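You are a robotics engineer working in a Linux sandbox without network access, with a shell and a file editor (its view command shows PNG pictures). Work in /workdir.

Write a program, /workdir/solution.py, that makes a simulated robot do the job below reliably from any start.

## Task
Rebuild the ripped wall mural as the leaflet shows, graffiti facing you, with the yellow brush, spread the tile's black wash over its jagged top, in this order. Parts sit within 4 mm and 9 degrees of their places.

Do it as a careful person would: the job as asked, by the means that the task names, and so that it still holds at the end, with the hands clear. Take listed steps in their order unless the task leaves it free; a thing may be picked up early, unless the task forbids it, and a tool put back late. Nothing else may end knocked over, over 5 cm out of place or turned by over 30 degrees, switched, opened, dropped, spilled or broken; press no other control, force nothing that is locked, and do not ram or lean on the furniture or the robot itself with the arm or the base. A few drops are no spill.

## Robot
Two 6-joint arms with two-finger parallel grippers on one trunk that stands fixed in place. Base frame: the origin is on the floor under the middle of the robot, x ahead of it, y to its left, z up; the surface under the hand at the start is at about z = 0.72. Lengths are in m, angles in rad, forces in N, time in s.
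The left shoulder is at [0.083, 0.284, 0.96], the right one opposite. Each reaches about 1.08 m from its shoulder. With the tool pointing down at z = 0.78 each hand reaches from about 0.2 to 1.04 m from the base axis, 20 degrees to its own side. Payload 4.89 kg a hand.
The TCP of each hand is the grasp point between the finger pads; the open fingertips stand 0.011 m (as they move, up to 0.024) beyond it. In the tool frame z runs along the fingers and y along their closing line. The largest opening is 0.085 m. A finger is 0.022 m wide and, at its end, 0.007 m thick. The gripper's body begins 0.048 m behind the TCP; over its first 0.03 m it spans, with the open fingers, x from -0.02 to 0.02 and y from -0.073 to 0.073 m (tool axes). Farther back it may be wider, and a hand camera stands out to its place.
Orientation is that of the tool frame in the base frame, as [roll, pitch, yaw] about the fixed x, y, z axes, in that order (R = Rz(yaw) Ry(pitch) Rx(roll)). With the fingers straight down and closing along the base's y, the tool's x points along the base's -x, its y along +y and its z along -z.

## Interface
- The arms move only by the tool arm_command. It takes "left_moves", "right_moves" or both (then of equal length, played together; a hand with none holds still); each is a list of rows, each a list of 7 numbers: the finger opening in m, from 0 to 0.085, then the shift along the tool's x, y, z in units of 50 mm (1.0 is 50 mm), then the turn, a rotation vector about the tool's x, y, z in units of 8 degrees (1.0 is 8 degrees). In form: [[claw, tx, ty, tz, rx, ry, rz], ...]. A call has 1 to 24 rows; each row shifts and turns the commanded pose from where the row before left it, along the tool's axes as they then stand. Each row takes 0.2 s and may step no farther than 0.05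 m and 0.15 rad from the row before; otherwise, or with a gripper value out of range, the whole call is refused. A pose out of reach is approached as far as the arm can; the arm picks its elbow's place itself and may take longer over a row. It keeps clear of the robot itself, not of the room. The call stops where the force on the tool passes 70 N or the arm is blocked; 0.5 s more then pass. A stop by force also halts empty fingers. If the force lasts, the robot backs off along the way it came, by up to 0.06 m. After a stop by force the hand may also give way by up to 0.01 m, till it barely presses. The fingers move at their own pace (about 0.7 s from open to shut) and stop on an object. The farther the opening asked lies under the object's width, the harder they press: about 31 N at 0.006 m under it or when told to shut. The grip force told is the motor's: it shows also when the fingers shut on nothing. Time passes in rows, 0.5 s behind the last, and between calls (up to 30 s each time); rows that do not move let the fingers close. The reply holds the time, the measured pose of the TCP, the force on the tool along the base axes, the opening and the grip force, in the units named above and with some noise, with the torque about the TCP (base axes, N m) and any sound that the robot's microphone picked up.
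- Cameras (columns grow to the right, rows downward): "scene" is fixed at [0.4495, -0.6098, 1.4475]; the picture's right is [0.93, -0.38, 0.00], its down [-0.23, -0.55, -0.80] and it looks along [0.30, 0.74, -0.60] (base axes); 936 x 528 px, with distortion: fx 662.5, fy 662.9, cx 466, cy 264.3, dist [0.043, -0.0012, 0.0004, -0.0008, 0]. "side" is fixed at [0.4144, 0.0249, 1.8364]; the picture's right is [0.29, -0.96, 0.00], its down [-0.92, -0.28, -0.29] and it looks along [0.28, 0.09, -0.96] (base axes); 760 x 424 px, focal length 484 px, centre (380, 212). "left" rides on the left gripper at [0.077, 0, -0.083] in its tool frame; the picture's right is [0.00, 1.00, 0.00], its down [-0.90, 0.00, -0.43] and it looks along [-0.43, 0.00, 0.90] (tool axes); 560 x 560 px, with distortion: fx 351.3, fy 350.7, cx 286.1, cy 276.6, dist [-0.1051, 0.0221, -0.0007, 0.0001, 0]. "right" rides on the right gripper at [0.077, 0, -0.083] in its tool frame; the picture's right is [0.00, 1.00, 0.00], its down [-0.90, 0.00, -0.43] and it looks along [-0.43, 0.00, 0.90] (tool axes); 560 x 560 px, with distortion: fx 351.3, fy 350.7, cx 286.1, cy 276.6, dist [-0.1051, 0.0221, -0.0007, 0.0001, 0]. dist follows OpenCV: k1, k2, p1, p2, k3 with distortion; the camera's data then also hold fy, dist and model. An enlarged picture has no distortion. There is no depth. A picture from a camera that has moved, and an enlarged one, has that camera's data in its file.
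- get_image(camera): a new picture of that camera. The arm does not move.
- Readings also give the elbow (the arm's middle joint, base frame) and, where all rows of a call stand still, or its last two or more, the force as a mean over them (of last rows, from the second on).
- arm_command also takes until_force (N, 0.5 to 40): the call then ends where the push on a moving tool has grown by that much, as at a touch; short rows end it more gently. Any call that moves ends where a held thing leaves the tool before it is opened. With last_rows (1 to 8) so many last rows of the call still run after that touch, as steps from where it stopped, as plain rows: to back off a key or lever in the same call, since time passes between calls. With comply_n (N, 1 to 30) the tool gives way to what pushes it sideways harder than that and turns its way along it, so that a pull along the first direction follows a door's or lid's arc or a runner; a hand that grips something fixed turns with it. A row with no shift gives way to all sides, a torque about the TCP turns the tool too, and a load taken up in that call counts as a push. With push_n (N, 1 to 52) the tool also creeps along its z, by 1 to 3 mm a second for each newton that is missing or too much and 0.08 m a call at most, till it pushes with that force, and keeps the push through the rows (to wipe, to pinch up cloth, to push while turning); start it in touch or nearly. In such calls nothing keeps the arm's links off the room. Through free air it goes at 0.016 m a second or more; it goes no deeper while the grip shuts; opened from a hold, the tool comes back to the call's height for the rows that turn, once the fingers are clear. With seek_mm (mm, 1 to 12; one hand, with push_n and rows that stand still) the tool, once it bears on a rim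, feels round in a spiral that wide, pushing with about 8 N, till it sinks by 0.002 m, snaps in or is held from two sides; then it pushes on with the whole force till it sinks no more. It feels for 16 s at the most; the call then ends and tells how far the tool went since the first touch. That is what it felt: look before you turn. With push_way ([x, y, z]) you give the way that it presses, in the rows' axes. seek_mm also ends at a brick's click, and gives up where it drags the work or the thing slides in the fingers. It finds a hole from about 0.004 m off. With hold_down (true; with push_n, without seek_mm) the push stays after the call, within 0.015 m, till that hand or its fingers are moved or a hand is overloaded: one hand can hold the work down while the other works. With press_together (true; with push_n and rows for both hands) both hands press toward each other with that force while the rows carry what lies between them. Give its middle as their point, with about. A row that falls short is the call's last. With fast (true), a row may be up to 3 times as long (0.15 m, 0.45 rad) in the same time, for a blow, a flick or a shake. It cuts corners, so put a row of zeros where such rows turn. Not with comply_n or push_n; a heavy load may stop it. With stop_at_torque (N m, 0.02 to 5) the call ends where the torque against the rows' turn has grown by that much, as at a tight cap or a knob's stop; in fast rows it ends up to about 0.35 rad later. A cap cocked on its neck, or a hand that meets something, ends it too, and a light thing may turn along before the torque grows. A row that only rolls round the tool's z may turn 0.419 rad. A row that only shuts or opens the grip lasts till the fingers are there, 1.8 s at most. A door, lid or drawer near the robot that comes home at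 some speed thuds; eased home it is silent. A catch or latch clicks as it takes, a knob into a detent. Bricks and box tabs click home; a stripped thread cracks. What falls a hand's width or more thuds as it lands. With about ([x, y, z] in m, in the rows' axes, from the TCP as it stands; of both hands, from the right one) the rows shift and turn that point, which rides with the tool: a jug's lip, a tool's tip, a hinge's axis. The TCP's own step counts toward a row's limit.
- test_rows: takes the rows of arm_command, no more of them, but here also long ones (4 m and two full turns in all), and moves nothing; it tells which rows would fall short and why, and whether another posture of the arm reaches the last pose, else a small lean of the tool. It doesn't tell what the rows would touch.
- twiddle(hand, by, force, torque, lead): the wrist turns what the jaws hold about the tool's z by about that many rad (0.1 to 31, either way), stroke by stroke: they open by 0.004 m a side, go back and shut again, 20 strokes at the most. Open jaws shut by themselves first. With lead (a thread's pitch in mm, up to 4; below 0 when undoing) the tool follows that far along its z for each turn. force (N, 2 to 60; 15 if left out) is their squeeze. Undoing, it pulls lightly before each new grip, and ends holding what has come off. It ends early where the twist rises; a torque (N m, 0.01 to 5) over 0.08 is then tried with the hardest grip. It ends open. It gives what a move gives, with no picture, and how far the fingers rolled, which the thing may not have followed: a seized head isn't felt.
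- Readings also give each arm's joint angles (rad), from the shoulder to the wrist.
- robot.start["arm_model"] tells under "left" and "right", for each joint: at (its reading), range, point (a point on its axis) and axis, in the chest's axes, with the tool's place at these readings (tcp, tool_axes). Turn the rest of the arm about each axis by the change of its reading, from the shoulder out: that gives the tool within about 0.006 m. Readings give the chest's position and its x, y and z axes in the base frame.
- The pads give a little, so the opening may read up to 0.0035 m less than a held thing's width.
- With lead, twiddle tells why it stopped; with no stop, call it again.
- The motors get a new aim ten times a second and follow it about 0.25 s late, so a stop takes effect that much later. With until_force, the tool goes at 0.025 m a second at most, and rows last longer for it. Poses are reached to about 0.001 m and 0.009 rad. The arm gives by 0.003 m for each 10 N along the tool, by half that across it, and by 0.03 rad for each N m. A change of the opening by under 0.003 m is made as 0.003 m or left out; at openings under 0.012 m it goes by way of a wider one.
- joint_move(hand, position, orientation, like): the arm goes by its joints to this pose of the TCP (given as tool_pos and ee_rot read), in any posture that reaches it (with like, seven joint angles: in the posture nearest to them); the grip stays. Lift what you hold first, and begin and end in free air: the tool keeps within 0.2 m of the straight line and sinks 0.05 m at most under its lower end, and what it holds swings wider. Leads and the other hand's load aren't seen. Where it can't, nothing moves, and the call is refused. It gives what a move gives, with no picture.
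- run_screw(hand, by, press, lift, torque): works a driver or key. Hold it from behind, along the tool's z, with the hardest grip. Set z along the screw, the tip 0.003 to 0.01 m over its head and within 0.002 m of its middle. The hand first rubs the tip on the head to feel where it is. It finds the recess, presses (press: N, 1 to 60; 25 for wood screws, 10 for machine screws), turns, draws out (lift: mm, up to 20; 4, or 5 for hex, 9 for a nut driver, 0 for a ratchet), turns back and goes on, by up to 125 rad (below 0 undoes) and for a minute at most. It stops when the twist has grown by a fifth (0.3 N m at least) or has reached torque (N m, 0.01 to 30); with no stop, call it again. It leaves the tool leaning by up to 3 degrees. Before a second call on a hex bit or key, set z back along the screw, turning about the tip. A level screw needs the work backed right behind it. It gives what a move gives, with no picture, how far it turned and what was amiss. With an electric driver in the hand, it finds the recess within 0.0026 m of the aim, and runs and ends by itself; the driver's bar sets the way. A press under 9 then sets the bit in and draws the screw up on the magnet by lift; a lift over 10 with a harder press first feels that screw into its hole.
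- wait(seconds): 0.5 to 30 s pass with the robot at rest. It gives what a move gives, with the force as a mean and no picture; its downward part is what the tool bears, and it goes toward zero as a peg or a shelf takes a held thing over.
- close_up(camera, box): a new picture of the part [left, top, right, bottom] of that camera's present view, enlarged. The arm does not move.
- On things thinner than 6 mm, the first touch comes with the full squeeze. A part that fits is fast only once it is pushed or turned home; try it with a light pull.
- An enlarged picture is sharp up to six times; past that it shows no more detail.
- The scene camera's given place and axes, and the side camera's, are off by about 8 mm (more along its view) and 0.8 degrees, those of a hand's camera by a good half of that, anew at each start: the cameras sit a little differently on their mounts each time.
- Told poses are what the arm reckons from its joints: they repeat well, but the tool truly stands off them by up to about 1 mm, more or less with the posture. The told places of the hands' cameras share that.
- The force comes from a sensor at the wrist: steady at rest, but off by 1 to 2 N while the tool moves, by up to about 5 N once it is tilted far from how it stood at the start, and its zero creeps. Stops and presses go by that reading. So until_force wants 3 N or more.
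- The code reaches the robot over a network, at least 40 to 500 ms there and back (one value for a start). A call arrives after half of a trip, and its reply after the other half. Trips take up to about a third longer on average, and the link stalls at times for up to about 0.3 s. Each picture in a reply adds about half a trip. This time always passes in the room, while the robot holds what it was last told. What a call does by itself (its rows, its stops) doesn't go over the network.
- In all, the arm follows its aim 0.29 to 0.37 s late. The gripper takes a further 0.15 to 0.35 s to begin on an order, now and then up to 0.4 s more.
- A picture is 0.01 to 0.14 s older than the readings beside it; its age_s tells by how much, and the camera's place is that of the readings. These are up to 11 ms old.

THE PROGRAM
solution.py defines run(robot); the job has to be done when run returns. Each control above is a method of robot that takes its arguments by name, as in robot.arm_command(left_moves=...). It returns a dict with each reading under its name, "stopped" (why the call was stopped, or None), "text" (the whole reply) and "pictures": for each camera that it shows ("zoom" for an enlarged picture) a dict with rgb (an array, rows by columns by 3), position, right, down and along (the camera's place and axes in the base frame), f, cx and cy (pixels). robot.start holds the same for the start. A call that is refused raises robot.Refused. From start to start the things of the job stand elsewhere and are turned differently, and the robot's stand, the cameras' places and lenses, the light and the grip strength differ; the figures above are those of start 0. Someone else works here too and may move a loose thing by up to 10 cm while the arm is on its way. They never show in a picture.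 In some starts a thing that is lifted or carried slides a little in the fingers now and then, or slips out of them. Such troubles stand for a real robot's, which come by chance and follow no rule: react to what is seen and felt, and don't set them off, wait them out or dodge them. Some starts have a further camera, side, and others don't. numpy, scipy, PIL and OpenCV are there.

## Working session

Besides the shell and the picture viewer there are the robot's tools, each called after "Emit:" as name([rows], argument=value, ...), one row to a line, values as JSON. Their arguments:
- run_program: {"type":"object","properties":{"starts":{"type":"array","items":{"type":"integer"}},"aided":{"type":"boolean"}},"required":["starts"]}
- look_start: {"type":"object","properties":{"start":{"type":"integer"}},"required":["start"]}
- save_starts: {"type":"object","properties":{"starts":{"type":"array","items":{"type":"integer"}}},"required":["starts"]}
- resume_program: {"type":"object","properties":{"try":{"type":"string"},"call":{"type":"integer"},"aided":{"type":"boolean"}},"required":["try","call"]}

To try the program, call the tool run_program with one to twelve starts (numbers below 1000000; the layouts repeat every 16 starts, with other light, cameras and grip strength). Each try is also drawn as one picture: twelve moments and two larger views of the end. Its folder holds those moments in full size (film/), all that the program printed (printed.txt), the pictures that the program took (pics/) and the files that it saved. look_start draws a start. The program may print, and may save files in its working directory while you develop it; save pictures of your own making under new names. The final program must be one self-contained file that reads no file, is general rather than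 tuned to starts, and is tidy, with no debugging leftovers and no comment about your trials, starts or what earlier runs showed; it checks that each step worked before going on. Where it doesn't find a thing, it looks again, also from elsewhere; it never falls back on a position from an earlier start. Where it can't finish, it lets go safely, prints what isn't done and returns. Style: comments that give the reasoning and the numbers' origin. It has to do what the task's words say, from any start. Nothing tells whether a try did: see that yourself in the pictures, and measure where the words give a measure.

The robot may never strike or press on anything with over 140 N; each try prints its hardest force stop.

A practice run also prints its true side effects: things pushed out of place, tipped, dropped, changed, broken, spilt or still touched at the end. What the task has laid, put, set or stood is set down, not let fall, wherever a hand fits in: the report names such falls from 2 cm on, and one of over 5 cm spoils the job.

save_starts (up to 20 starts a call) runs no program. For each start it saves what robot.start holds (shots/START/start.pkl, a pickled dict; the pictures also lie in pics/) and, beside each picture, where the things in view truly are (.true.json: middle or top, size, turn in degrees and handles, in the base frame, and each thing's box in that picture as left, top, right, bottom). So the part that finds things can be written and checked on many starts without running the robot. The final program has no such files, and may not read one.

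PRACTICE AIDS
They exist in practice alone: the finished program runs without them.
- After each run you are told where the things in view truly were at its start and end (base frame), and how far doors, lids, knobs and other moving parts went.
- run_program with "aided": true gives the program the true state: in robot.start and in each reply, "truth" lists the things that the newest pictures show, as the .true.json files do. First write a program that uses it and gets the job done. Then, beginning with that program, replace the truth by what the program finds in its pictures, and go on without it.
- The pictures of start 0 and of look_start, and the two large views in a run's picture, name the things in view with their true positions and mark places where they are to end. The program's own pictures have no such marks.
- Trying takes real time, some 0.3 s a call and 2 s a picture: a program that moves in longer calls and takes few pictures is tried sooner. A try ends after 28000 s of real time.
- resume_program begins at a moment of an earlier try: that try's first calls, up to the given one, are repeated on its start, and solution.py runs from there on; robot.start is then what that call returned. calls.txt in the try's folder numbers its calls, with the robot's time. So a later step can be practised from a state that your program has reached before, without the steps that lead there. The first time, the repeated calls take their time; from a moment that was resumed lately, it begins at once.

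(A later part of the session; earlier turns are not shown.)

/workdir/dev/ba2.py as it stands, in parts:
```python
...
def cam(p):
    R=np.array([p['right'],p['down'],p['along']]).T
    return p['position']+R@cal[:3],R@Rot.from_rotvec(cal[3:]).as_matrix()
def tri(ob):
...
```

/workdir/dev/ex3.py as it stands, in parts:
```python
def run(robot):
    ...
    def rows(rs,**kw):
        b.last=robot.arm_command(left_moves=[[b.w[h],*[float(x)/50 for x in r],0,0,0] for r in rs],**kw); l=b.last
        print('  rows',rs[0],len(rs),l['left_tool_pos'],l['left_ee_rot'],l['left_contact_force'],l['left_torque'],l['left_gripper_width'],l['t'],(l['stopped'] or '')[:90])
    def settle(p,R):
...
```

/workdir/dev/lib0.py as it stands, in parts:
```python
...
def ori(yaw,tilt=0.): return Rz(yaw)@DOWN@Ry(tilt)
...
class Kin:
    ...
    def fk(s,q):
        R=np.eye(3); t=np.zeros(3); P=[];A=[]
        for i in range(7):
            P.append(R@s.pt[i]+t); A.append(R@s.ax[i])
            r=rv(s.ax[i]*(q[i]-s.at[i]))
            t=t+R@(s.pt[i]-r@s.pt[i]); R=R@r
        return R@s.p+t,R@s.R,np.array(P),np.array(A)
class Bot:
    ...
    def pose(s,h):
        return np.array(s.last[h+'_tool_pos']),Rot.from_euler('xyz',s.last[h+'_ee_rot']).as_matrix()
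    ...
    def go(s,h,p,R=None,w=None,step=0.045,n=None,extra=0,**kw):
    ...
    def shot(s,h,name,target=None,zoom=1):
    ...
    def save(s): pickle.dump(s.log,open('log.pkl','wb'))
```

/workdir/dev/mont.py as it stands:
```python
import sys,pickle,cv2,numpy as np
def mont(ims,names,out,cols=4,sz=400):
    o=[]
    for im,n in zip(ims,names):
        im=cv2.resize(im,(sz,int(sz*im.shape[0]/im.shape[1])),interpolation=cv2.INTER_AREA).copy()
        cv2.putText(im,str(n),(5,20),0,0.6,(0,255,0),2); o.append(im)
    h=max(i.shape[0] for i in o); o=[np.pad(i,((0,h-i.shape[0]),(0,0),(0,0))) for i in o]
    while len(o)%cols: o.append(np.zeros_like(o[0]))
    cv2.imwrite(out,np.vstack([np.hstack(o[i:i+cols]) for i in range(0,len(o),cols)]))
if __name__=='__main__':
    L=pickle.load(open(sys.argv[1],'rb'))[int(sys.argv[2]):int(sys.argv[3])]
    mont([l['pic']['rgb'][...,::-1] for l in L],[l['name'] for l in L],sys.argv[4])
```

View /workdir/pics/a.png

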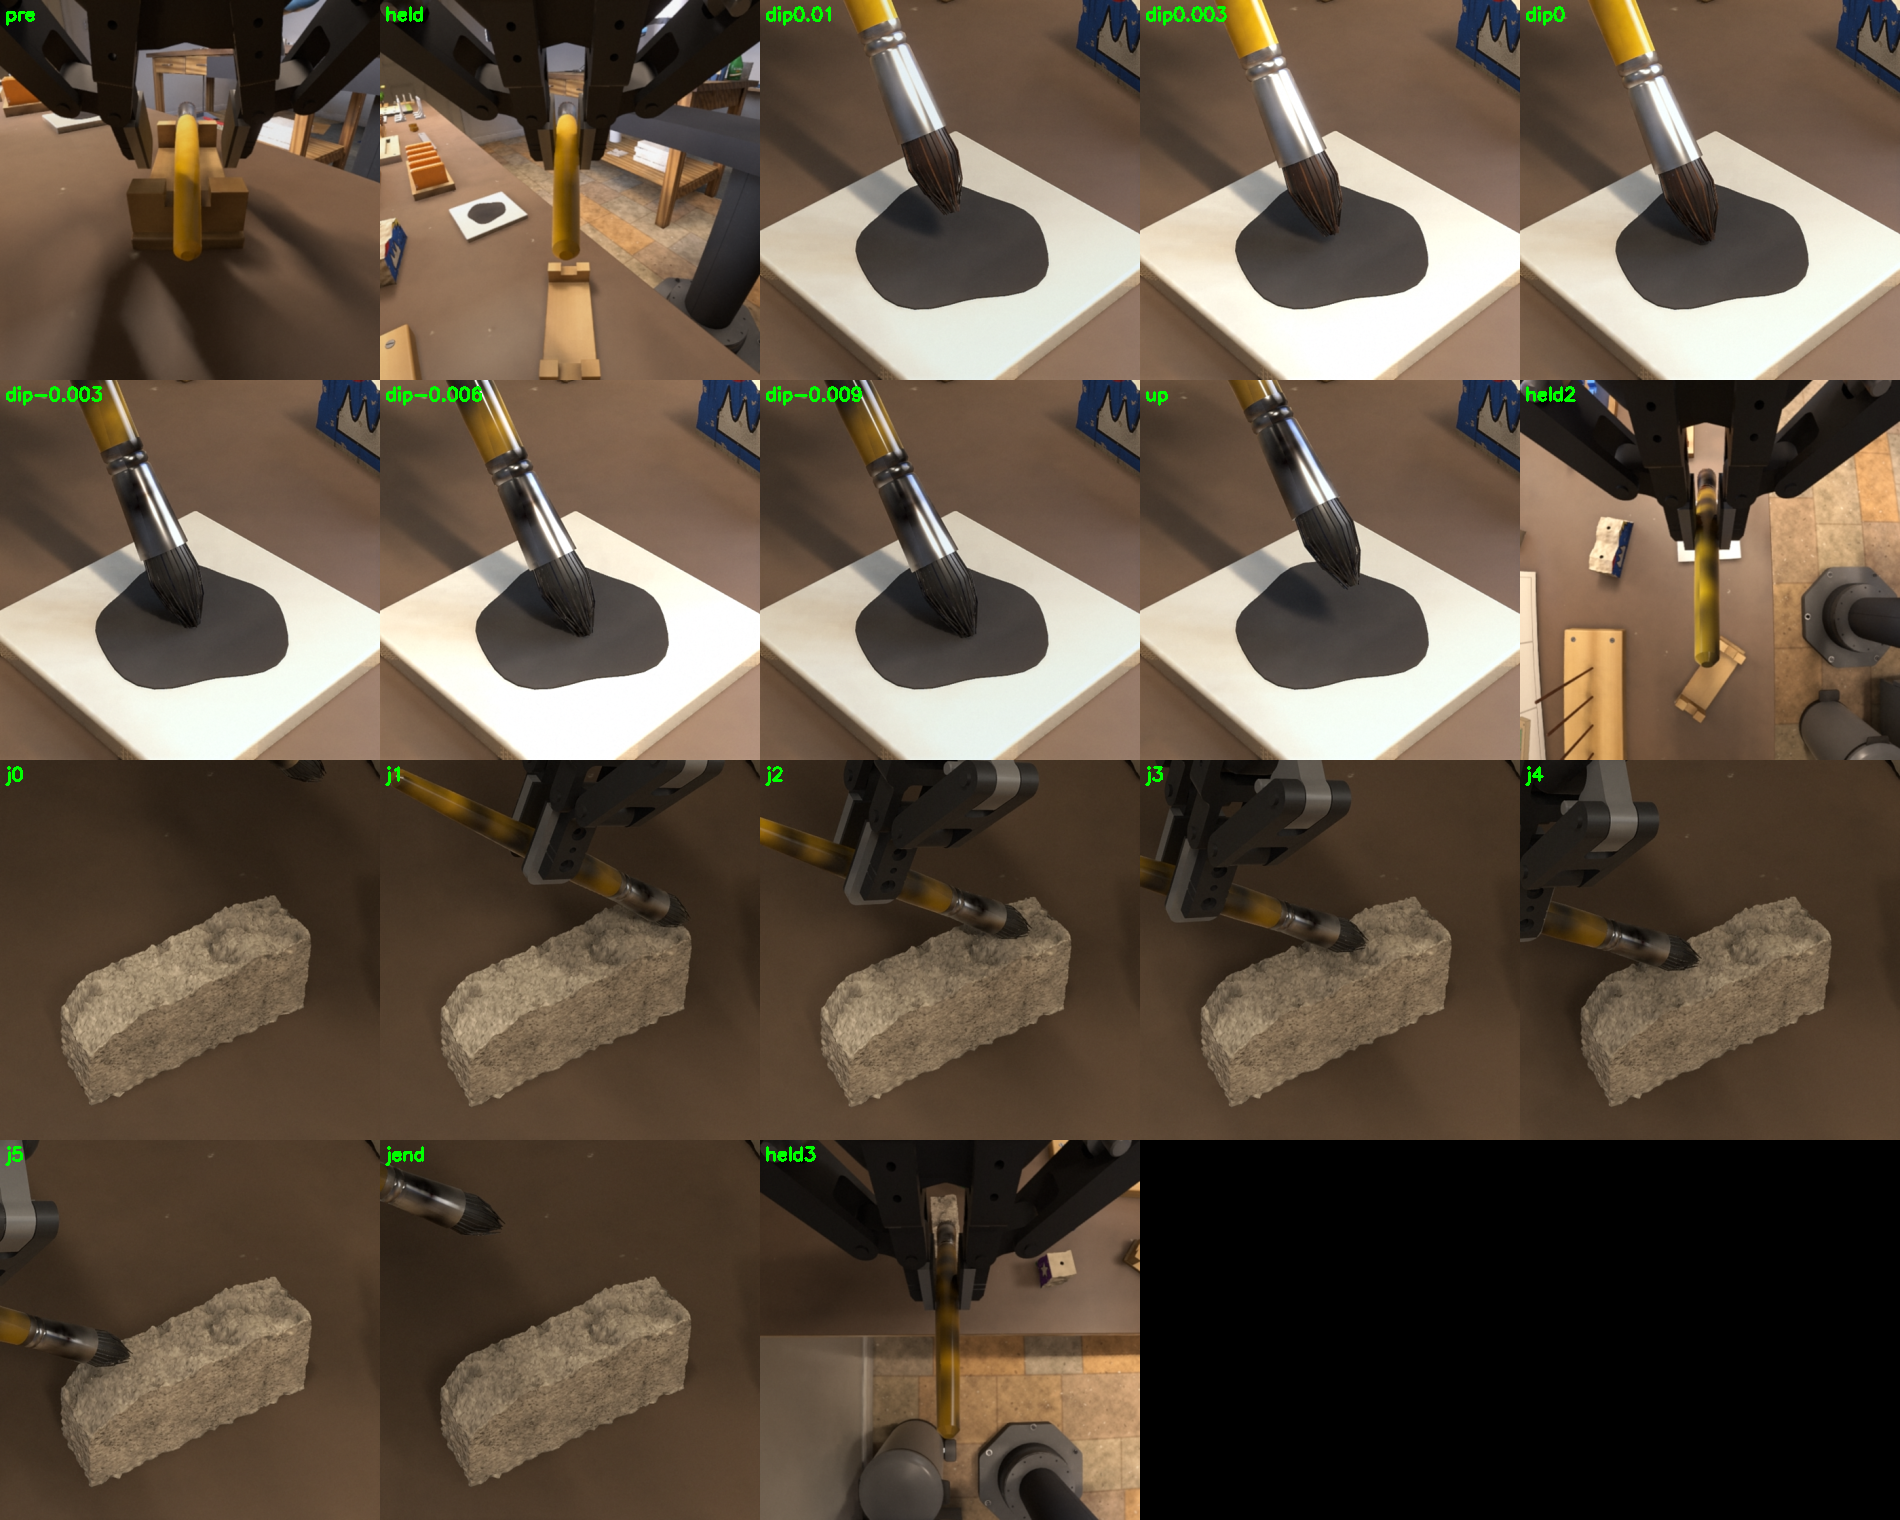

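```bash
cd /workdir; python3 - <<'E'
import sys; sys.path.insert(0,'dev')
from mont import *
L={l['name']:l for l in pickle.load(open('runs/006_start0/log.pkl','rb'))}
a,b=[L[n]['pic']['rgb'][::-1,::-1,::-1].astype(np.float32) for n in('j0','jend')]
r=cv2.GaussianBlur(b,(0,0),2)/cv2.GaussianBlur(a,(0,0),2)
r/=np.median(r)
mont([np.clip(x,0,255).astype(np.uint8) for x in (a*1.8,b*1.8,128+(r-1)*500)],['a','b','r'],'pics/a.png',3,560)
for n in L:
    for t in L[n]['truth'] or []:
        if 'brush' in t['name'] and 'rest' not in t['name']: print(n,t, L[n]['last']['left_tool_pos'])
E
```

```text
pre {'name': 'yellow brush', 'centre': [0.642, 0.015, 0.744], 'size': [0.19, 0.016, 0.016], 'yaw': -125.0, 'tilt': 1, 'foot_top_z': [0.734, 0.754]} [0.6548, 0.0335, 0.7552]
held {'name': 'yellow brush', 'centre': [0.643, 0.015, 0.895], 'size': [0.19, 0.016, 0.016], 'yaw': -125.0, 'tilt': 2, 'foot_top_z': [0.884, 0.906]} [0.6554, 0.0343, 0.9062]
dip0.01 {'name': 'yellow brush', 'centre': [0.65, -0.146, 0.818], 'size': [0.19, 0.016, 0.016], 'yaw': -91.0, 'tilt': 54, 'foot_top_z': [0.737, 0.899]} [0.6501, -0.1419, 0.8432]
dip0.003 {'name': 'yellow brush', 'centre': [0.65, -0.146, 0.809], 'size': [0.19, 0.016, 0.016], 'yaw': -90.0, 'tilt': 54, 'foot_top_z': [0.728, 0.891]} [0.6499, -0.1419, 0.8342]
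dip0 {'name': 'yellow brush', 'centre': [0.65, -0.144, 0.807], 'size': [0.19, 0.016, 0.016], 'yaw': -91.0, 'tilt': 54, 'foot_top_z': [0.725, 0.888]} [0.6498, -0.14, 0.8313]
dip-0.003 {'name': 'yellow brush', 'centre': [0.65, -0.145, 0.804], 'size': [0.19, 0.016, 0.016], 'yaw': -90.0, 'tilt': 53, 'foot_top_z': [0.724, 0.885]} [0.6501, -0.1413, 0.8292]
dip-0.006 {'name': 'yellow brush', 'centre': [0.65, -0.146, 0.8], 'size': [0.19, 0.016, 0.016], 'yaw': -90.0, 'tilt': 49, 'foot_top_z': [0.723, 0.876]} [0.6498, -0.1414, 0.8247]
dip-0.009 {'name': 'yellow brush', 'centre': [0.65, -0.145, 0.798], 'size': [0.19, 0.016, 0.016], 'yaw': -90.0, 'tilt': 47, 'foot_top_z': [0.723, 0.873]} [0.6502, -0.1406, 0.8227]
up {'name': 'yellow brush', 'centre': [0.65, -0.145, 0.818], 'size': [0.19, 0.016, 0.016], 'yaw': -90.0, 'tilt': 46, 'foot_top_z': [0.744, 0.892]} [0.6501, -0.1407, 0.8422]
held2 {'name': 'yellow brush', 'centre': [0.651, -0.144, 0.948], 'size': [0.19, 0.016, 0.016], 'yaw': -90.0, 'tilt': 45, 'foot_top_z': [0.875, 1.021]} [0.6509, -0.1399, 0.9725]
j0 {'name': 'yellow brush', 'centre': [0.667, 0.357, 0.931], 'size': [0.19, 0.016, 0.016], 'yaw': -1.0, 'tilt': 46, 'foot_top_z': [0.857, 1.005]} [0.6624, 0.3574, 0.9556]
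j1 {'name': 'yellow brush', 'centre': [0.667, 0.357, 0.839], 'size': [0.19, 0.016, 0.016], 'yaw': 0.0, 'tilt': 45, 'foot_top_z': [0.766, 0.912]} [0.6627, 0.3572, 0.8635]
j2 {'name': 'yellow brush', 'centre': [0.642, 0.357, 0.839], 'size': [0.19, 0.016, 0.016], 'yaw': 0.0, 'tilt': 42, 'foot_top_z': [0.769, 0.908]} [0.6371, 0.3569, 0.8634]
j3 {'name': 'yellow brush', 'centre': [0.617, 0.357, 0.839], 'size': [0.19, 0.016, 0.016], 'yaw': 0.0, 'tilt': 41, 'foot_top_z': [0.77, 0.908]} [0.6127, 0.357, 0.8635]
j4 {'name': 'yellow brush', 'centre': [0.592, 0.357, 0.839], 'size': [0.19, 0.016, 0.016], 'yaw': 0.0, 'tilt': 41, 'foot_top_z': [0.771, 0.908]} [0.5874, 0.3566, 0.8635]
j5 {'name': 'yellow brush', 'centre': [0.567, 0.357, 0.84], 'size': [0.19, 0.016, 0.016], 'yaw': 0.0, 'tilt': 41, 'foot_top_z': [0.772, 0.908]} [0.5626, 0.3573, 0.8638]
jend {'name': 'yellow brush', 'centre': [0.568, 0.357, 0.92], 'size': [0.19, 0.016, 0.016], 'yaw': 0.0, 'tilt': 41, 'foot_top_z': [0.851, 0.988]} [0.5631, 0.3571, 0.9438]
held3 {'name': 'yellow brush', 'centre': [0.568, 0.357, 0.92], 'size': [0.19, 0.016, 0.016], 'yaw': 0.0, 'tilt': 41, 'foot_top_z': [0.851, 0.988]} [0.5631, 0.3571, 0.9438]
```

View /workdir/pics/a.png

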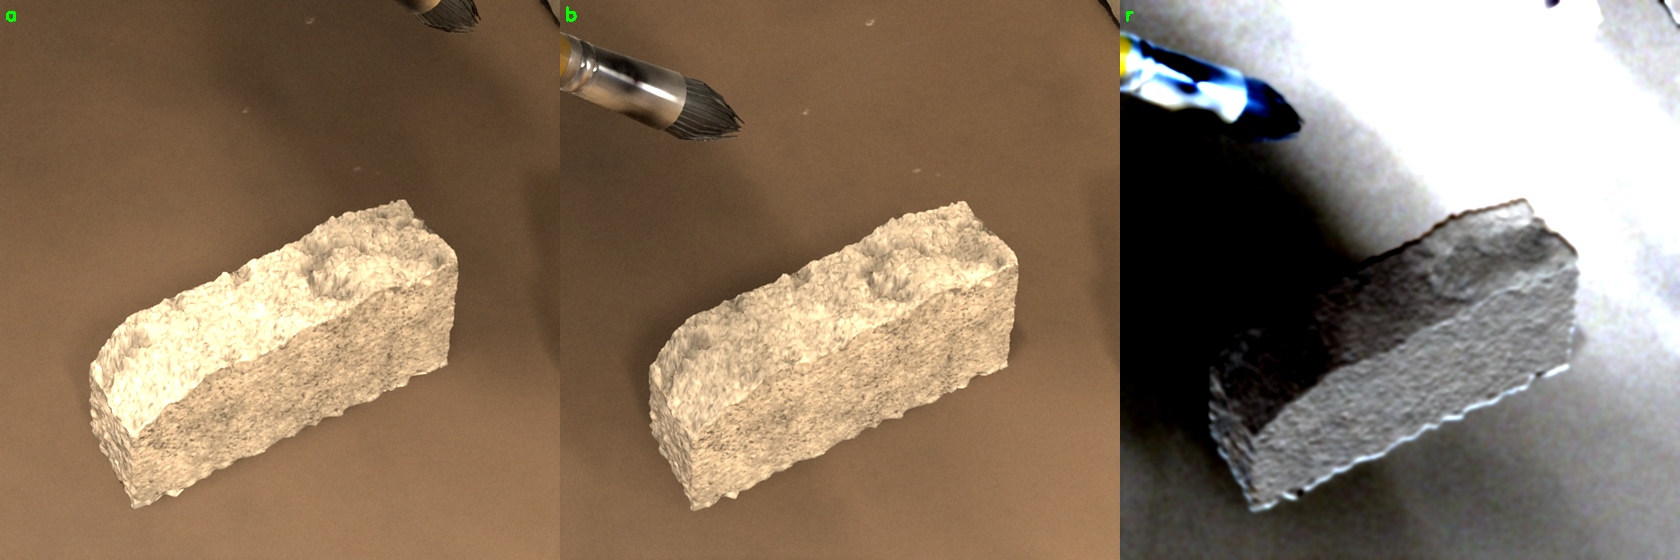

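```bash
cd /workdir; cat > dev/ex5.py <<'E'
def run(robot):
    b=Bot(robot); h='left'
    b.go('right',[0.5,-0.45,1.0],ori(0))
    yaw=np.radians(-125); c=np.array([0.642,0.015,0.744]); ex=np.array([np.cos(yaw),np.sin(yaw),0])
    R=ori(yaw+np.pi,np.radians(42)); pad=c+0.01*ex; g=pad-R[:,2]*0.014
    b.go(h,g+[0,0,0.2],R,w=0.04); b.go(h,g+[0,0,0.03],R); b.go(h,g,R,until_force=6)
    b.shot(h,'pre')
    b.go(h,g,R,w=0,extra=4)
    p,Rm=b.pose(h); tip=Rm.T@(c+0.095*ex-p); tip[1]=0
    b.go(h,g+[0,0,0.2],R); b.shot(h,'held')
    R=ori(0,np.radians(-43))
    T=np.array([0.65,-0.2,0.728])
    b.go(h,T+[0,0,0.15]-R@tip,R);b.go(h,T+[0,0,0.01]-R@tip,R)
    b.shot(h,'dry')
    b.go(h,T+[0,0,-0.01]-R@tip,R,step=0.001,until_force=3); print('tip',b.pose(h)[0]+b.pose(h)[1]@tip)
    b.shot(h,'dip')
    p=b.pose(h)[0]
    b.go(h,p+[0,0,0.15],R)
    J=np.array([0.67,0.357,0.772])
    R=ori(np.pi/2,np.radians(-43))
    b.go(h,J+[0.045,0,0.08]-R@tip,R)
    b.shot(h,f'j0',J,2)
    for k,dy in enumerate((0,0.01,-0.01,0,0.005,-0.005)):
        b.go(h,J+[0.048,dy,0.012]-R@tip,R)
        l=b.go(h,J+[0.048,dy,-0.015]-R@tip,R,step=0.0012,until_force=3); print('tip',b.pose(h)[0]+b.pose(h)[1]@tip)
        for i in range(4):
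            p=b.pose(h)[0]
            b.go(h,p+[-0.024,0,0],R,step=0.002,push_n=3,push_way=[float(x) for x in R.T@[0,0,-1]]); print('tip',b.pose(h)[0]+b.pose(h)[1]@tip)
        if k==0: print(b.last['text'])
        b.go(h,b.pose(h)[0]+[0,0,0.03],R)
        b.go(h,J+[0.045,0,0.06]-R@tip,R)
        b.shot(h,f'j{k+1}',J,2)
    b.save()
E
cat dev/lib0.py dev/ex5.py > solution.py
```

```text
(no output)
```

Emit:
run_program(starts=[0], aided=true)

```text
start 0: the program ran to its end; ended at 161 s after 70 calls; force stops 0; side effects: none; picture: runs/007_start0/film.png
truly, at the start (base frame, m): blue wall piece middle [0.794, -0.175, 0.743], turned -102.0 degrees; green wall piece middle [0.799, 0.329, 0.744], turned -120.0 degrees; red wall piece middle [0.727, 0.179, 0.741], turned -86.0 degrees; purple wall piece middle [0.641, 0.205, 0.741], turned -171.0 degrees; yellow wall piece middle [0.891, 0.487, 0.741], turned 83.0 degrees; small wall piece middle [0.977, -0.193, 0.736], turned 72.0 degrees; jagged wall top middle [0.67, 0.357, 0.748], turned 4.0 degrees; yellow brush middle [0.642, 0.015, 0.744], turned -125.0 degrees; wash tile middle [0.65, -0.2, 0.724], turned -87.0 degrees; brush rest middle [0.648, 0.023, 0.732], turned -125.0 degrees; mould plate middle [0.71, -0.342, 0.75], turned -90.0 degrees; mould plate middle [0.71, -0.386, 0.75], turned -90.0 degrees
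truly, at the end (base frame, m): blue wall piece middle [0.794, -0.175, 0.743], turned -102.0 degrees; green wall piece middle [0.799, 0.329, 0.744], turned -120.0 degrees; red wall piece middle [0.727, 0.179, 0.741], turned -86.0 degrees; purple wall piece middle [0.641, 0.205, 0.741], turned -171.0 degrees; yellow wall piece middle [0.891, 0.487, 0.741], turned 83.0 degrees; small wall piece middle [0.977, -0.193, 0.736], turned 72.0 degrees; jagged wall top middle [0.555, 0.346, 0.748], turned 12.0 degrees; yellow brush middle [0.715, 0.369, 0.927], turned -87.0 degrees; mould plate middle [0.71, -0.43, 0.75], turned -90.0 degrees; mould plate middle [0.71, -0.474, 0.75], turned -90.0 degrees; mould plate middle [0.71, -0.386, 0.75], turned -90.0 degrees; mould plate middle [0.71, -0.518, 0.75], turned -90.0 degrees; mould plate middle [0.71, -0.342, 0.75], turned -90.0 degrees; plate holder middle [0.71, -0.43, 0.727], turned -90.0 degrees; brush rest middle [0.648, 0.022, 0.732], turned -125.0 degrees; wash tile middle [0.65, -0.2, 0.724], turned -87.0 degrees
2.1, 1.6, -1.2] w 0.0137  t 114.5
go left [0.715  0.3551 0.9266] err mm [-0.2  0.5  0.3] rot [-0.0005 -0.0026 -0.0037] F [1.7, 2.5, -0.3] w 0.0137  t 115.8
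go left [0.718  0.3601 0.8786] err mm [ 0.5 -0.3  0.3] rot [ 0.0015  0.0003 -0.0029] F [2.2, 1.8, 0.0] w 0.0137  t 117.1
go left [0.718  0.3601 0.8516] err mm [ 0.5  0.1 -0.5] rot [0.0015 0.0012 0.0059] F [2.8, 2.4, -0.1] w 0.0137  t 122.7
tip [0.71837801 0.36222781 0.75648439]
go left [0.6945 0.3602 0.8511] err mm [  0.9   0.7 -14.1] rot [ 0.0015 -0.0004 -0.0036] F [2.4, 1.8, -0.1] w 0.0137  t 126.0
tip [0.69544827 0.36292828 0.74238433]
go left [0.6714 0.3609 0.837 ] err mm [  0.    0.  -13.4] rot [ 0.0015 -0.0004 -0.0036] F [2.5, 2.0, -0.2] w 0.0137  t 129.4
tip [0.67144827 0.36292828 0.72898433]
go left [0.6474 0.3609 0.8236] err mm [  1.5  -0.8 -11.2] rot [-0.0054 -0.0093  0.0072] F [4.1, 2.7, 3.8] w 0.0137  t 132.8
tip [0.64976595 0.36147614 0.71777655]
go left [0.6249 0.3601 0.8124] err mm [ 0.4  0.3 -0.6] rot [-0.0015  0.0012 -0.0021] F [4.5, 1.4, 2.6] w 0.0137  t 136.1
tip [0.62519333 0.36214486 0.71717873]
go left [0.6253 0.3604 0.8418] err mm [-0.3  0.1 -1. ] rot [-0.0015  0.0012 -0.0021] F [2.1, 2.0, -0.9] w 0.0137  t 137.1
go left [0.715  0.3551 0.9266] err mm [ 0.2 -0.5 -0.3] rot [-0.0015  0.0026 -0.0008] F [2.3, 2.1, -1.1] w 0.0137  t 138.4
go left [0.718  0.3501 0.8786] err mm [0.1 0.7 0.2] rot [ 0.0075 -0.0012 -0.0013] F [2.0, 2.3, 0.4] w 0.0137  t 139.7
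go left [0.718  0.3501 0.8516] err mm [-0.1 -0.8  1.6] rot [-0.0015  0.0026  0.0012] F [2.2, 2.2, 0.3] w 0.0137  t 145.0
tip [0.71764887 0.35104457 0.758579  ]
go left [0.6939 0.3493 0.8532] err mm [  0.9   0.3 -13.8] rot [-0.0015  0.0026  0.0012] F [3.1, 2.2, -0.6] w 0.0137  t 148.4
tip [0.69454887 0.35134457 0.744779  ]
go left [0.6708 0.3496 0.8394] err mm [  1.2  -0.2 -14.5] rot [-0.0015  0.0026  0.0012] F [2.7, 2.1, -0.3] w 0.0137  t 151.8
tip [0.67174887 0.35114457 0.730279  ]
go left [0.648  0.3494 0.8249] err mm [  0.4   0.1 -13.2] rot [ 0.0045 -0.0041 -0.    ] F [4.0, 1.9, 2.3] w 0.0137  t 155.1
tip [0.64878542 0.35181299 0.71709164]
go left [0.6244 0.3495 0.8117] err mm [ 0.1  0.  -0.8] rot [-0.0015 -0.0026 -0.0007] F [3.3, 2.7, 0.7] w 0.0137  t 158.5
tip [0.6247501  0.35124471 0.716279  ]
go left [0.6245 0.3495 0.8409] err mm [ 0.   0.3 -0.6] rot [ 0.0015  0.0048 -0.0007] F [2.0, 1.9, -0.7] w 0.0137  t 159.5
go left [0.715  0.3551 0.9266] err mm [-0. -0. -0.] rot [ 0.0005 -0.0026 -0.0027] F [2.0, 1.9, -0.8] w 0.0137  t 160.8
```

```bash
cd /workdir; grep -a -B1 "^tip" runs/007_start0/printed.txt | cut -c1-170 | head -24;  python3 - <<'E'
import sys; sys.path.insert(0,'dev')
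from mont import *
L=pickle.load(open('runs/007_start0/log.pkl','rb'))
mont([l['pic']['rgb'][::-1,::-1,::-1] for l in L],[l['name'] for l in L],'pics/a.png',4,420)
for l in L:
    for t in l['truth'] or []:
        if 'yellow brush' in t['name'] or 'jagg' in t['name']: print(l['name'],t['name'],t['centre'],t['yaw'],t['tilt'])
E
```

```text
go left [ 0.6481 -0.2     0.8126] err mm [0.3 0.3 9.8] rot [ 0.0026 -0.0005  0.002 ] F [1.1, -1.3, 1.9] w 0.0137 stopped in row 15 (left hand): the force on the tool chan
tip [ 0.6503336  -0.19944756  0.72778267]
--
go left [0.718  0.3551 0.8516] err mm [ 0.6  0.1 16.4] rot [ 0.0025 -0.0026 -0.0027] F [1.8, 2.1, 1.3] w 0.0137 stopped in row 11 (left hand): the force on the tool chang
tip [0.71885366 0.35732268 0.77338673]
go left [0.6946 0.3552 0.868 ] err mm [ 0.9 -0.3  0.6] rot [-0.0035  0.0004  0.0052] F [3.9, 2.1, 2.6] w 0.0137  t 36.1
tip [0.69545077 0.3564551  0.77397537]
go left [0.6715 0.3549 0.8686] err mm [0.9 0.1 0. ] rot [ 0.0015 -0.0026 -0.0027] F [4.6, 2.0, 3.3] w 0.0137  t 39.5
tip [0.67265364 0.35702807 0.77398466]
go left [0.6484 0.355  0.8686] err mm [ 0.1  0.3 -0.1] rot [ 0.0015  0.0026 -0.0008] F [2.6, 1.6, -0.4] w 0.0137  t 42.8
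tip [0.64825327 0.35732892 0.77388466]
go left [0.6245 0.3553 0.8685] err mm [ 0.8 -0.5 -3.8] rot [-0.0005 -0.0026 -0.0027] F [4.0, 1.8, 2.7] w 0.0137  t 46.2
tip [0.6255536  0.35663883 0.77008079]
--
go left [0.718  0.3651 0.8516] err mm [ 0.8  0.1 -0.8] rot [0.0005 0.0012 0.0029] F [2.2, 1.7, -0.6] w 0.0137  t 55.1
tip [0.71868427 0.36713355 0.75618241]
go left [0.6948 0.3652 0.8508] err mm [  0.5  -0.2 -14.1] rot [-0.0015  0.0004  0.0022] F [2.6, 2.3, 0.0] w 0.0137  t 58.5
tip [0.69525509 0.36674449 0.74207867]
go left [0.6713 0.365  0.8367] err mm [  0.7   0.8 -13.3] rot [ 0.0005 -0.0012 -0.0063] F [3.1, 2.4, -0.1] w 0.0137  t 61.9
tip [0.67212232 0.36773314 0.72878241]
go left [0.648  0.3658 0.8234] err mm [  1.8  -0.9 -10.3] rot [ 0.0035 -0.0063  0.0039] F [4.9, 2.4, 4.1] w 0.0137  t 65.2
tip [0.65038392 0.3671217  0.71849047]
go left [0.6258 0.3649 0.8131] err mm [-0.4  0.4  0.2] rot [ 0.0015 -0.0026  0.0023] F [4.4, 1.9, 2.6] w 0.0137  t 68.6
tip [0.6256435  0.36732931 0.71868466]
pre jagged wall top [0.67, 0.357, 0.748] 4.0 0
pre yellow brush [0.642, 0.015, 0.744] -125.0 1
held jagged wall top [0.67, 0.357, 0.748] 4.0 0
held yellow brush [0.644, 0.016, 0.944] -125.0 2
dry jagged wall top [0.67, 0.357, 0.748] 4.0 0
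dry yellow brush [0.659, -0.2, 0.832] 179.0 83
dip jagged wall top [0.67, 0.357, 0.748] 4.0 0
dip yellow brush [0.659, -0.2, 0.822] 180.0 84
j0 jagged wall top [0.67, 0.357, 0.748] 4.0 0
j0 yellow brush [0.716, 0.366, 0.945] -90.0 83
j1 jagged wall top [0.627, 0.355, 0.748] 2.0 0
j1 yellow brush [0.715, 0.367, 0.927] -89.0 79
j2 jagged wall top [0.559, 0.346, 0.748] 12.0 0
j2 yellow brush [0.715, 0.367, 0.926] -88.0 78
j3 jagged wall top [0.555, 0.346, 0.748] 12.0 0
j3 yellow brush [0.715, 0.368, 0.927] -88.0 77
j4 jagged wall top [0.555, 0.346, 0.748] 12.0 0
j4 yellow brush [0.715, 0.369, 0.927] -87.0 76
j5 jagged wall top [0.555, 0.346, 0.748] 12.0 0
j5 yellow brush [0.716, 0.368, 0.926] -88.0 74
j6 jagged wall top [0.555, 0.346, 0.748] 12.0 0
j6 yellow brush [0.715, 0.369, 0.927] -87.0 72
```

View /workdir/pics/a.png

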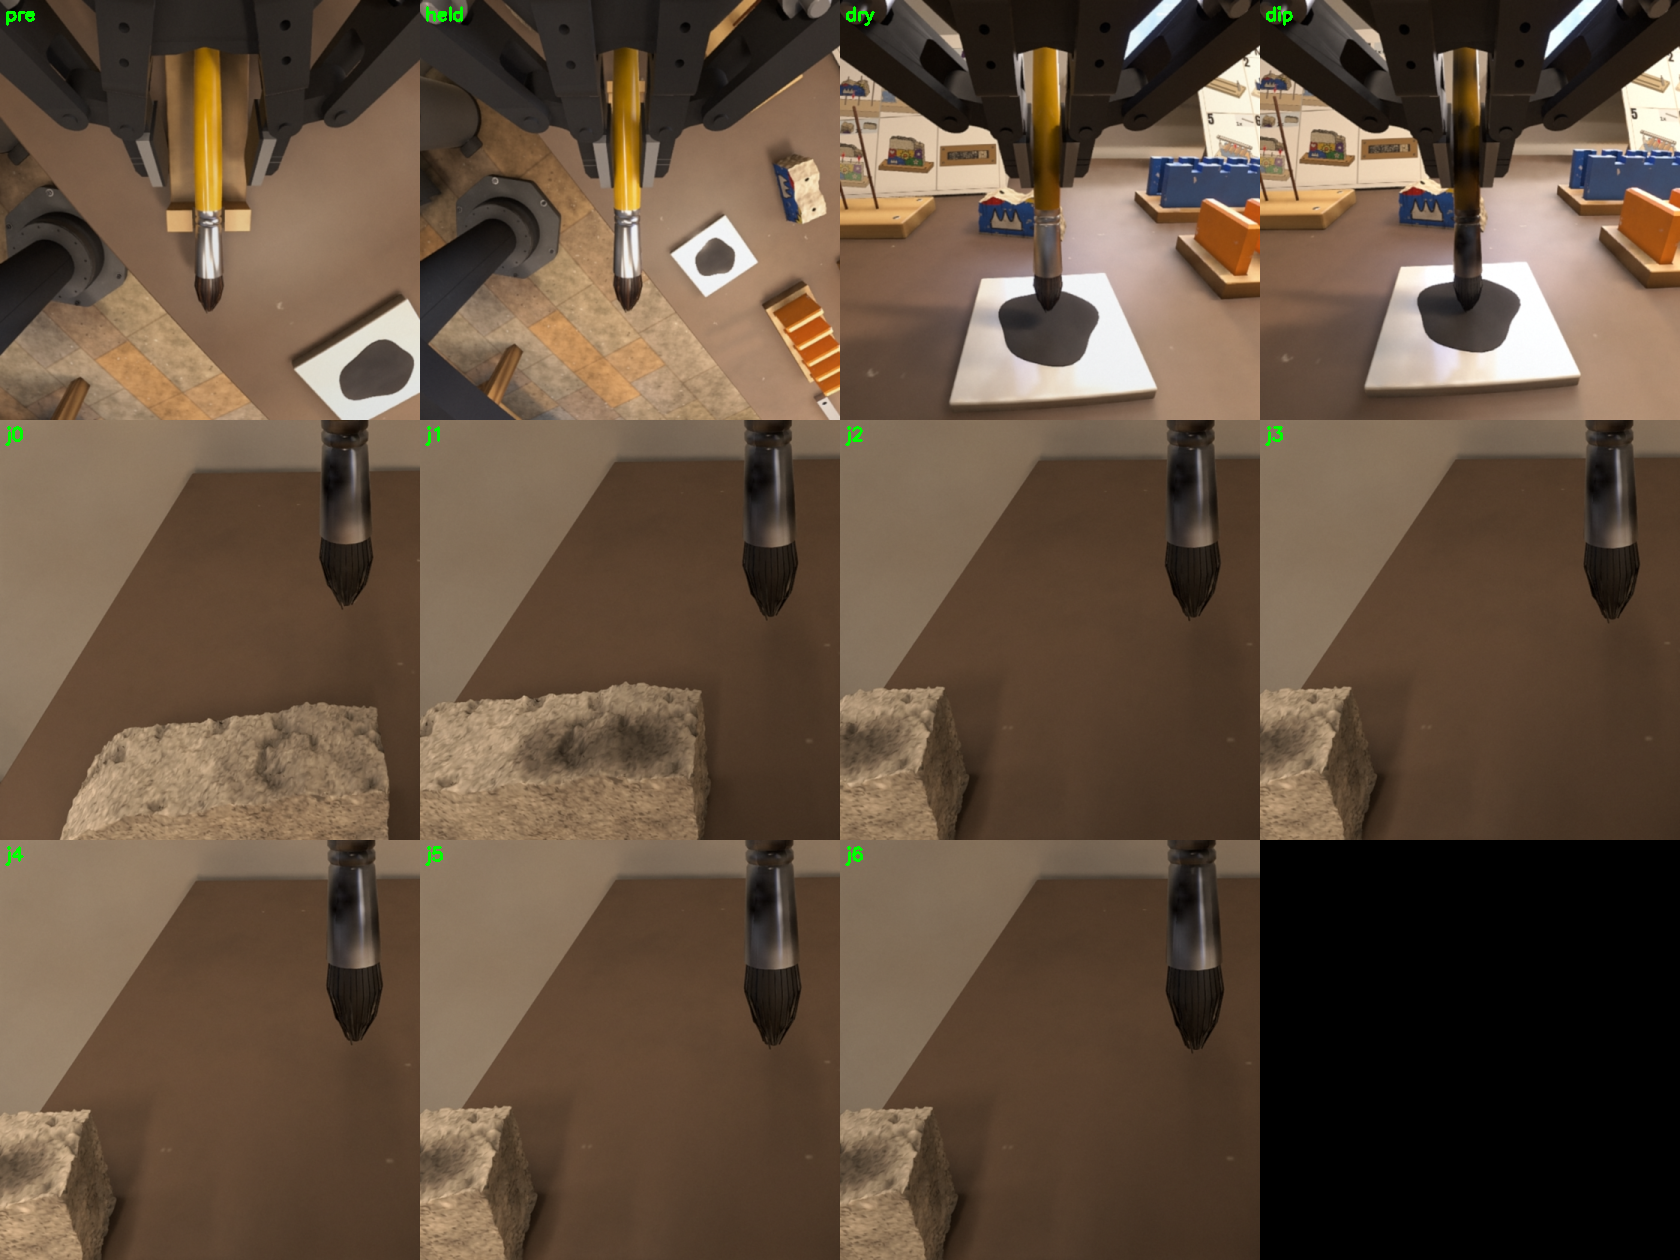

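```bash
cd /workdir; cat > dev/m1.py <<'E'
import pickle,cv2,numpy as np
from scipy.spatial.transform import Rotation as Rot
CAL={'left':np.r_[np.array([-0.22,2.63,-8.5])/1000,np.radians([0.014,0.546,0.464])],'right':np.r_[np.array([0.57,2.11,-1.71])/1000,np.radians([-0.547,0.003,0.201])]}
def cam(l):
    p=l['pic'];cal=CAL[l['hand']]
    R=np.array([p['right'],p['down'],p['along']]).T
    return p['position']+R@cal[:3],R@Rot.from_rotvec(cal[3:]).as_matrix()
def rect(l,o,a,b,na,nb):
    p=l['pic'];c,R=cam(l)
    X=o+np.arange(nb)[:,None,None]*b+np.arange(na)[None,:,None]*a
    q=(X-c)@R
    return cv2.remap(p['rgb'],(q[...,0]/q[...,2]*p['f']+p['cx']-0.5).astype('f'),(q[...,1]/q[...,2]*p['f']+p['cy']-.5).astype('f'),cv2.INTER_CUBIC)[...,::-1].copy()
def grid(im,step,x0,y0,sx=1,sy=1,d=10):
    for i in range(0,im.shape[1],step): cv2.line(im,(i,0),(i,im.shape[0]),(255,255,0),1); cv2.putText(im,str(x0+sx*i//step*d),(i+2,12),0,.4,(0,255,255))
    for i in range(0,im.shape[0],step): cv2.line(im,(0,i),(im.shape[1],i),(255,255,0),1); cv2.putText(im,str(y0+sy*i//step*d),(2,i-2),0,.4,(0,255,255))
    return im
if __name__=='__main__':
    D={l['name']:l for l in pickle.load(open('runs/004_start0/log.pkl','rb'))}
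    out=[]
    for n in ('jaggedw_under','jaggedw_135'):
        l=D[n]; p=np.array(l['last']['left_tool_pos']); R=Rot.from_euler('xyz',l['last']['left_ee_rot']).as_matrix()
        if 'under' in n: out.append(grid(rect(l,p+R@[-0.07,-0.03,0.060],R[:,0]*1e-4,R[:,1]*1e-4,1400,600),100,-70,-30))
        else: out.append(grid(rect(l,p+R@[-0.07,0.017,0.0],R[:,0]*1e-4,R[:,2]*1e-4,1400,700),100,-70,60,1,-1))
    l={l['name']:l for l in pickle.load(open('runs/005_start0/log.pkl','rb'))}['rods']
    out.append(grid(rect(l,np.array([0.8202,0.14,0.87]),np.array([0,-1e-4,0]),np.array([0,0,-1e-4]),1400,450),100,-70,130,1,-1))
    cv2.imwrite('pics/a.png',np.vstack(out))
E
python3 dev/m1.py
```

```text
(no output)
```

View /workdir/pics/a.png

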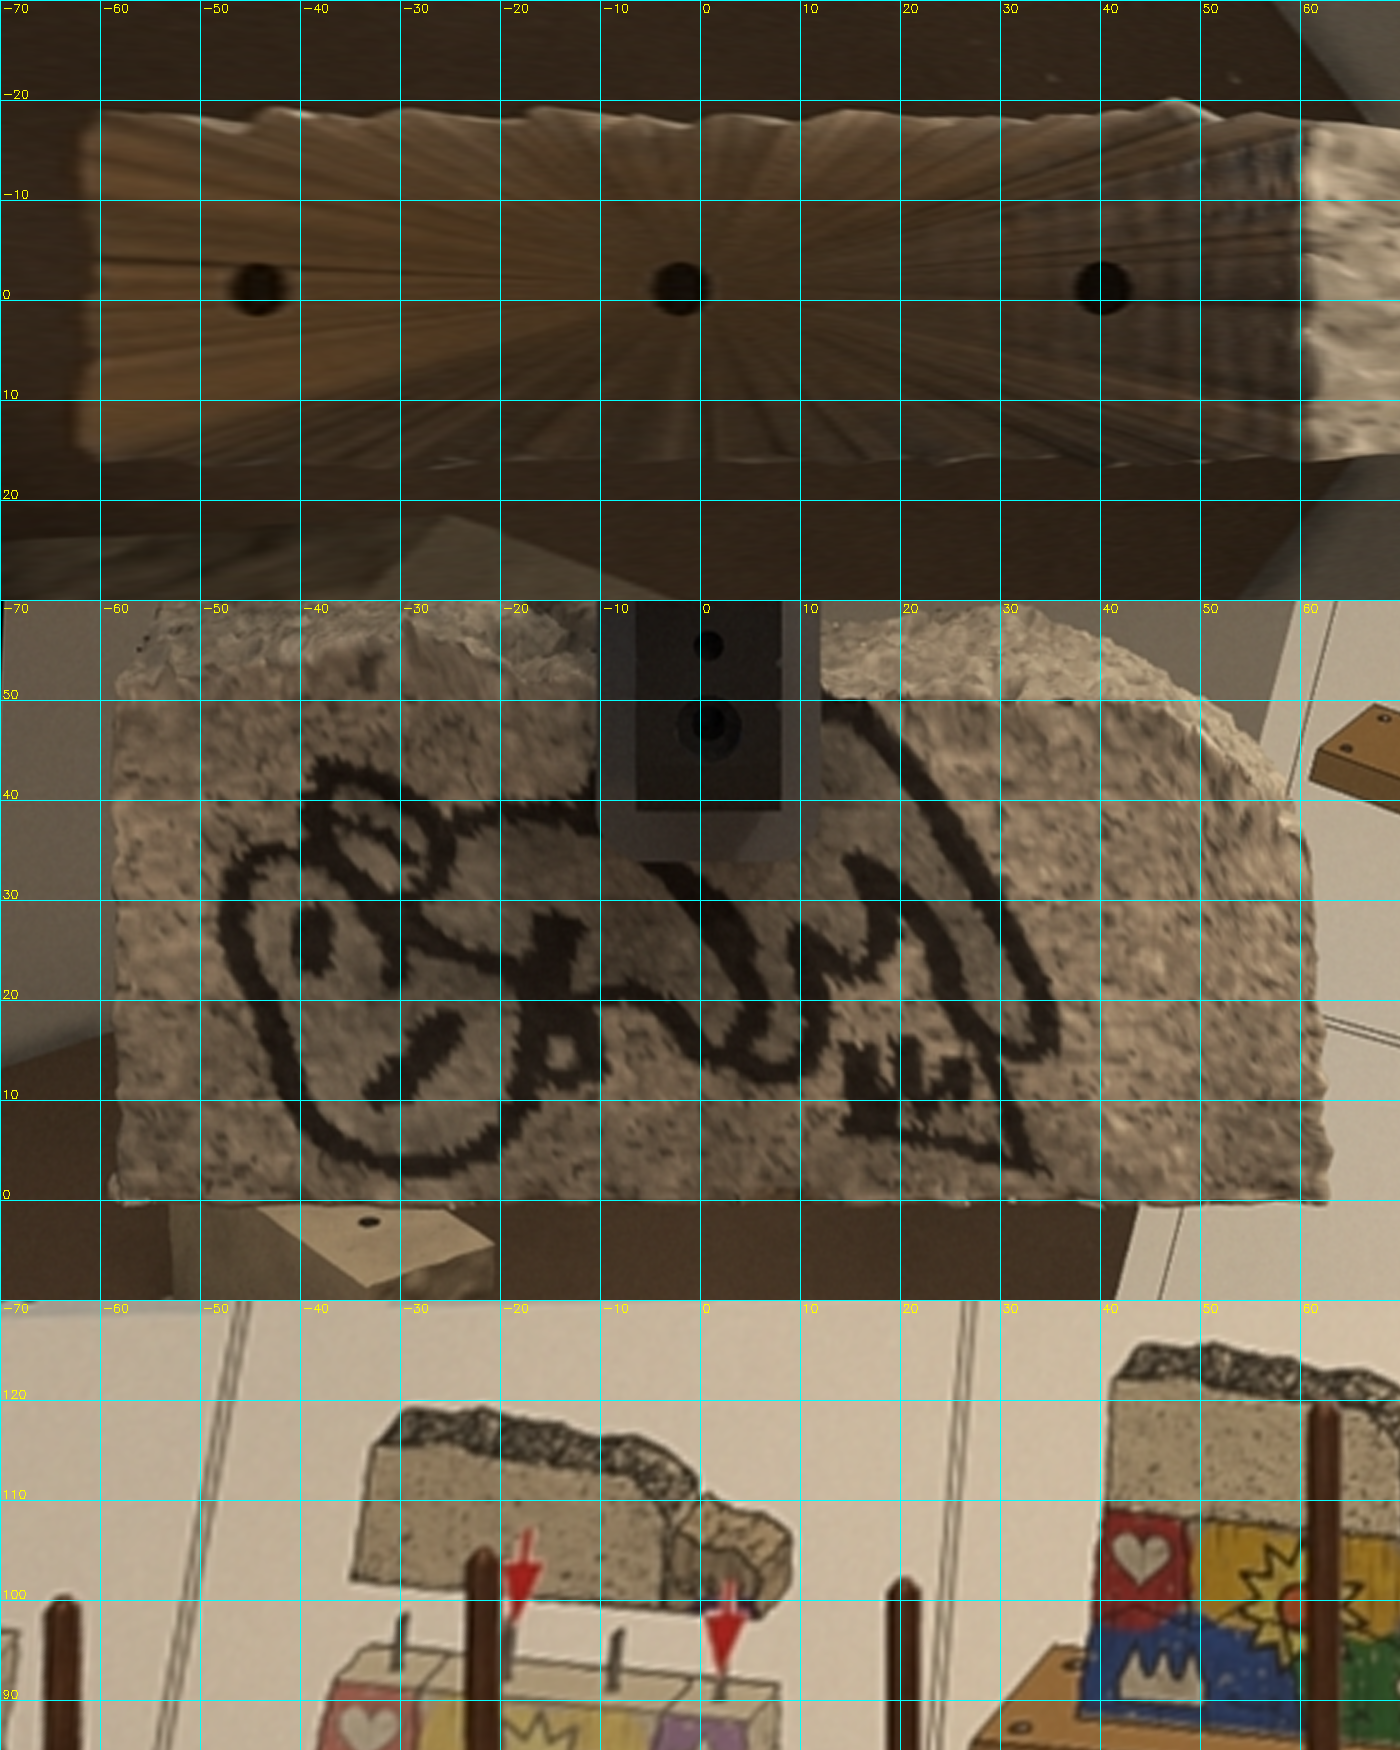

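```bash
cd /workdir; df -h . /tmp | cat; du -sh runs; ls runs/007_start0/pics | head -20; cat runs/007_start0/pics/0*zoom.json | head -c 600; echo; python3 - <<'E'
import pickle,numpy as np
exec(open('dev/lib0.py').read())
st=pickle.load(open('shots/0/start.pkl','rb'))
print(st['arm_model'])
L={l['name']:l for l in pickle.load(open('runs/003_start0/log.pkl','rb'))}
K=Kin(st['arm_model']['left'],np.array(st['chest position']))
l=L['yelloww_2']['last']; p,R,P,A=K.fk(l['left_joint angles']); print(p,l['left_tool_pos']); print(P,A)
E
```

```text
Filesystem      Size  Used Avail Use% Mounted on
/dev/vda        252G  1.7G   80G   2% /
/dev/vda        252G  1.7G   80G   2% /
173M	runs
000_left.json
000_left.png
000_right.json
000_right.png
000_scene.json
000_scene.png
000_side.json
000_side.png
006_left.json
006_left.png
010_left.json
010_left.png
014_left.json
014_left.png
017_left.json
017_left.png
021_zoom.json
021_zoom.png
033_zoom.json
033_zoom.png
{"position": [0.7164, 0.2416, 0.9546], "right": [-1.0, 0.0028, 0.001], "down": [0.002, 0.3721, 0.9283], "along": [0.0022, 0.9283, -0.3721], "f": 634.6, "cx": 104.7, "cy": 553.2, "age_s": 0.101}{"position": [0.7153, 0.2418, 0.9358], "right": [-1.0, 0.0047, 0.0015], "down": [0.0032, 0.3645, 0.9312], "along": [0.0038, 0.9312, -0.3645], "f": 634.2, "cx": 100.5, "cy": 553.2, "age_s": 0.101}{"position": [0.7162, 0.2415, 0.9347], "right": [-1.0, -0.0017, -0.0016], "down": [-0.0021, 0.3633, 0.9317], "along": [-0.001, 0.9317, -0.3633], "f": 634.0, "cx": 97.0, "cy": 553.2, "age_s": 0.11}{"position": [0.
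{'left': {'at': [-0.16668, -0.07871, 0.0, 1.68442, 1.60483, 1.57184, -0.16633], 'range': [[-2.96706, 2.96706], [-1.65806, 1.95477], [0.0, 0.0], [0.03491, 2.86234], [-1.15192, 4.76475], [-2.96706, 2.96706], [-3.05433, 3.05433]], 'point': [[0.06, 0.42, 0.0], [0.0829, 0.2839, 0.0], [0.0829, 0.2839, 0.0], [0.0282, 0.4075, 0.4237], [0.4145, 0.4726, 0.41], [0.4356, 0.3473, 0.41], [0.5341, 0.364, 0.3099]], 'axis': [[0.0, 0.0, -1.0], [-0.166, 0.9861, 0.0], [0.0, 0.0, 0.0], [-0.166, 0.9861, 0.0], [0.166, -0.9861, 0.0], [0.9861, 0.166, -0.001], [0.0011, -0.0008, 1.0]], 'slides': [False, False, False, False, False, False, False], 'tcp': [0.5339, 0.3641, 0.1679], 'tool_axes': [[-1.0, -0.0005, 0.0011], [-0.0005, 1.0, 0.0008], [-0.0011, 0.0008, -1.0]]}, 'right': {'at': [0.3269, 0.1864, 0.0, 1.59663, 1.78303, 1.5708, 0.32673], 'range': [[-2.96706, 2.96706], [-1.65806, 1.95477], [0.0, 0.0], [0.03491, 2.86234], [-1.15192, 4.76475], [-2.96706, 2.96706], [-3.05433, 3.05433]], 'point': [[0.06, -0.42, 0.0], [0.0157, -0.2893, 0.0], [0.0157, -0.2893, 0.0], [0.1323, -0.3881, 0.4176], [0.4952, -0.2651, 0.3351], [0.4545, -0.1448, 0.3351], [0.5492, -0.1127, 0.2351]], 'axis': [[0.0, 0.0, 1.0], [-0.3211, 0.9471, 0.0], [0.0, 0.0, 0.0], [-0.3211, 0.9471, 0.0], [0.3211, -0.9471, 0.0], [-0.9471, -0.3211, 0.0], [0.0001, -0.0001, -1.0]], 'slides': [False, False, False, False, False, False, False], 'tcp': [0.5492, -0.1127, 0.0931], 'tool_axes': [[-1.0, -0.0001, -0.0001], [-0.0001, 1.0, -0.0001], [0.0001, -0.0001, -1.0]]}}
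[0.90131753 0.50261434 0.86902106] [0.9012, 0.5028, 0.8696]
[[0.0602     0.42       0.96      ]
 [0.10059221 0.28802997 0.96      ]
 [0.10059221 0.28802997 0.96      ]
 [0.40509088 0.5182204  1.18821845]
 [0.77319274 0.63099004 1.11447959]
 [0.81039672 0.50949451 1.11447917]
 [0.90397444 0.52379192 1.00940803]] [[ 0.00000000e+00  0.00000000e+00 -1.00000000e+00]
 [-2.92737491e-01  9.56166289e-01  0.00000000e+00]
 [ 0.00000000e+00  0.00000000e+00  0.00000000e+00]
 [-2.92737491e-01  9.56166289e-01  4.04049260e-17]
 [ 2.92737491e-01 -9.56166289e-01 -2.40441348e-17]
 [ 9.54322577e-01  2.92173025e-01 -6.20769857e-02]
 [ 1.85182479e-02  1.49394881e-01  9.88605125e-01]]
```

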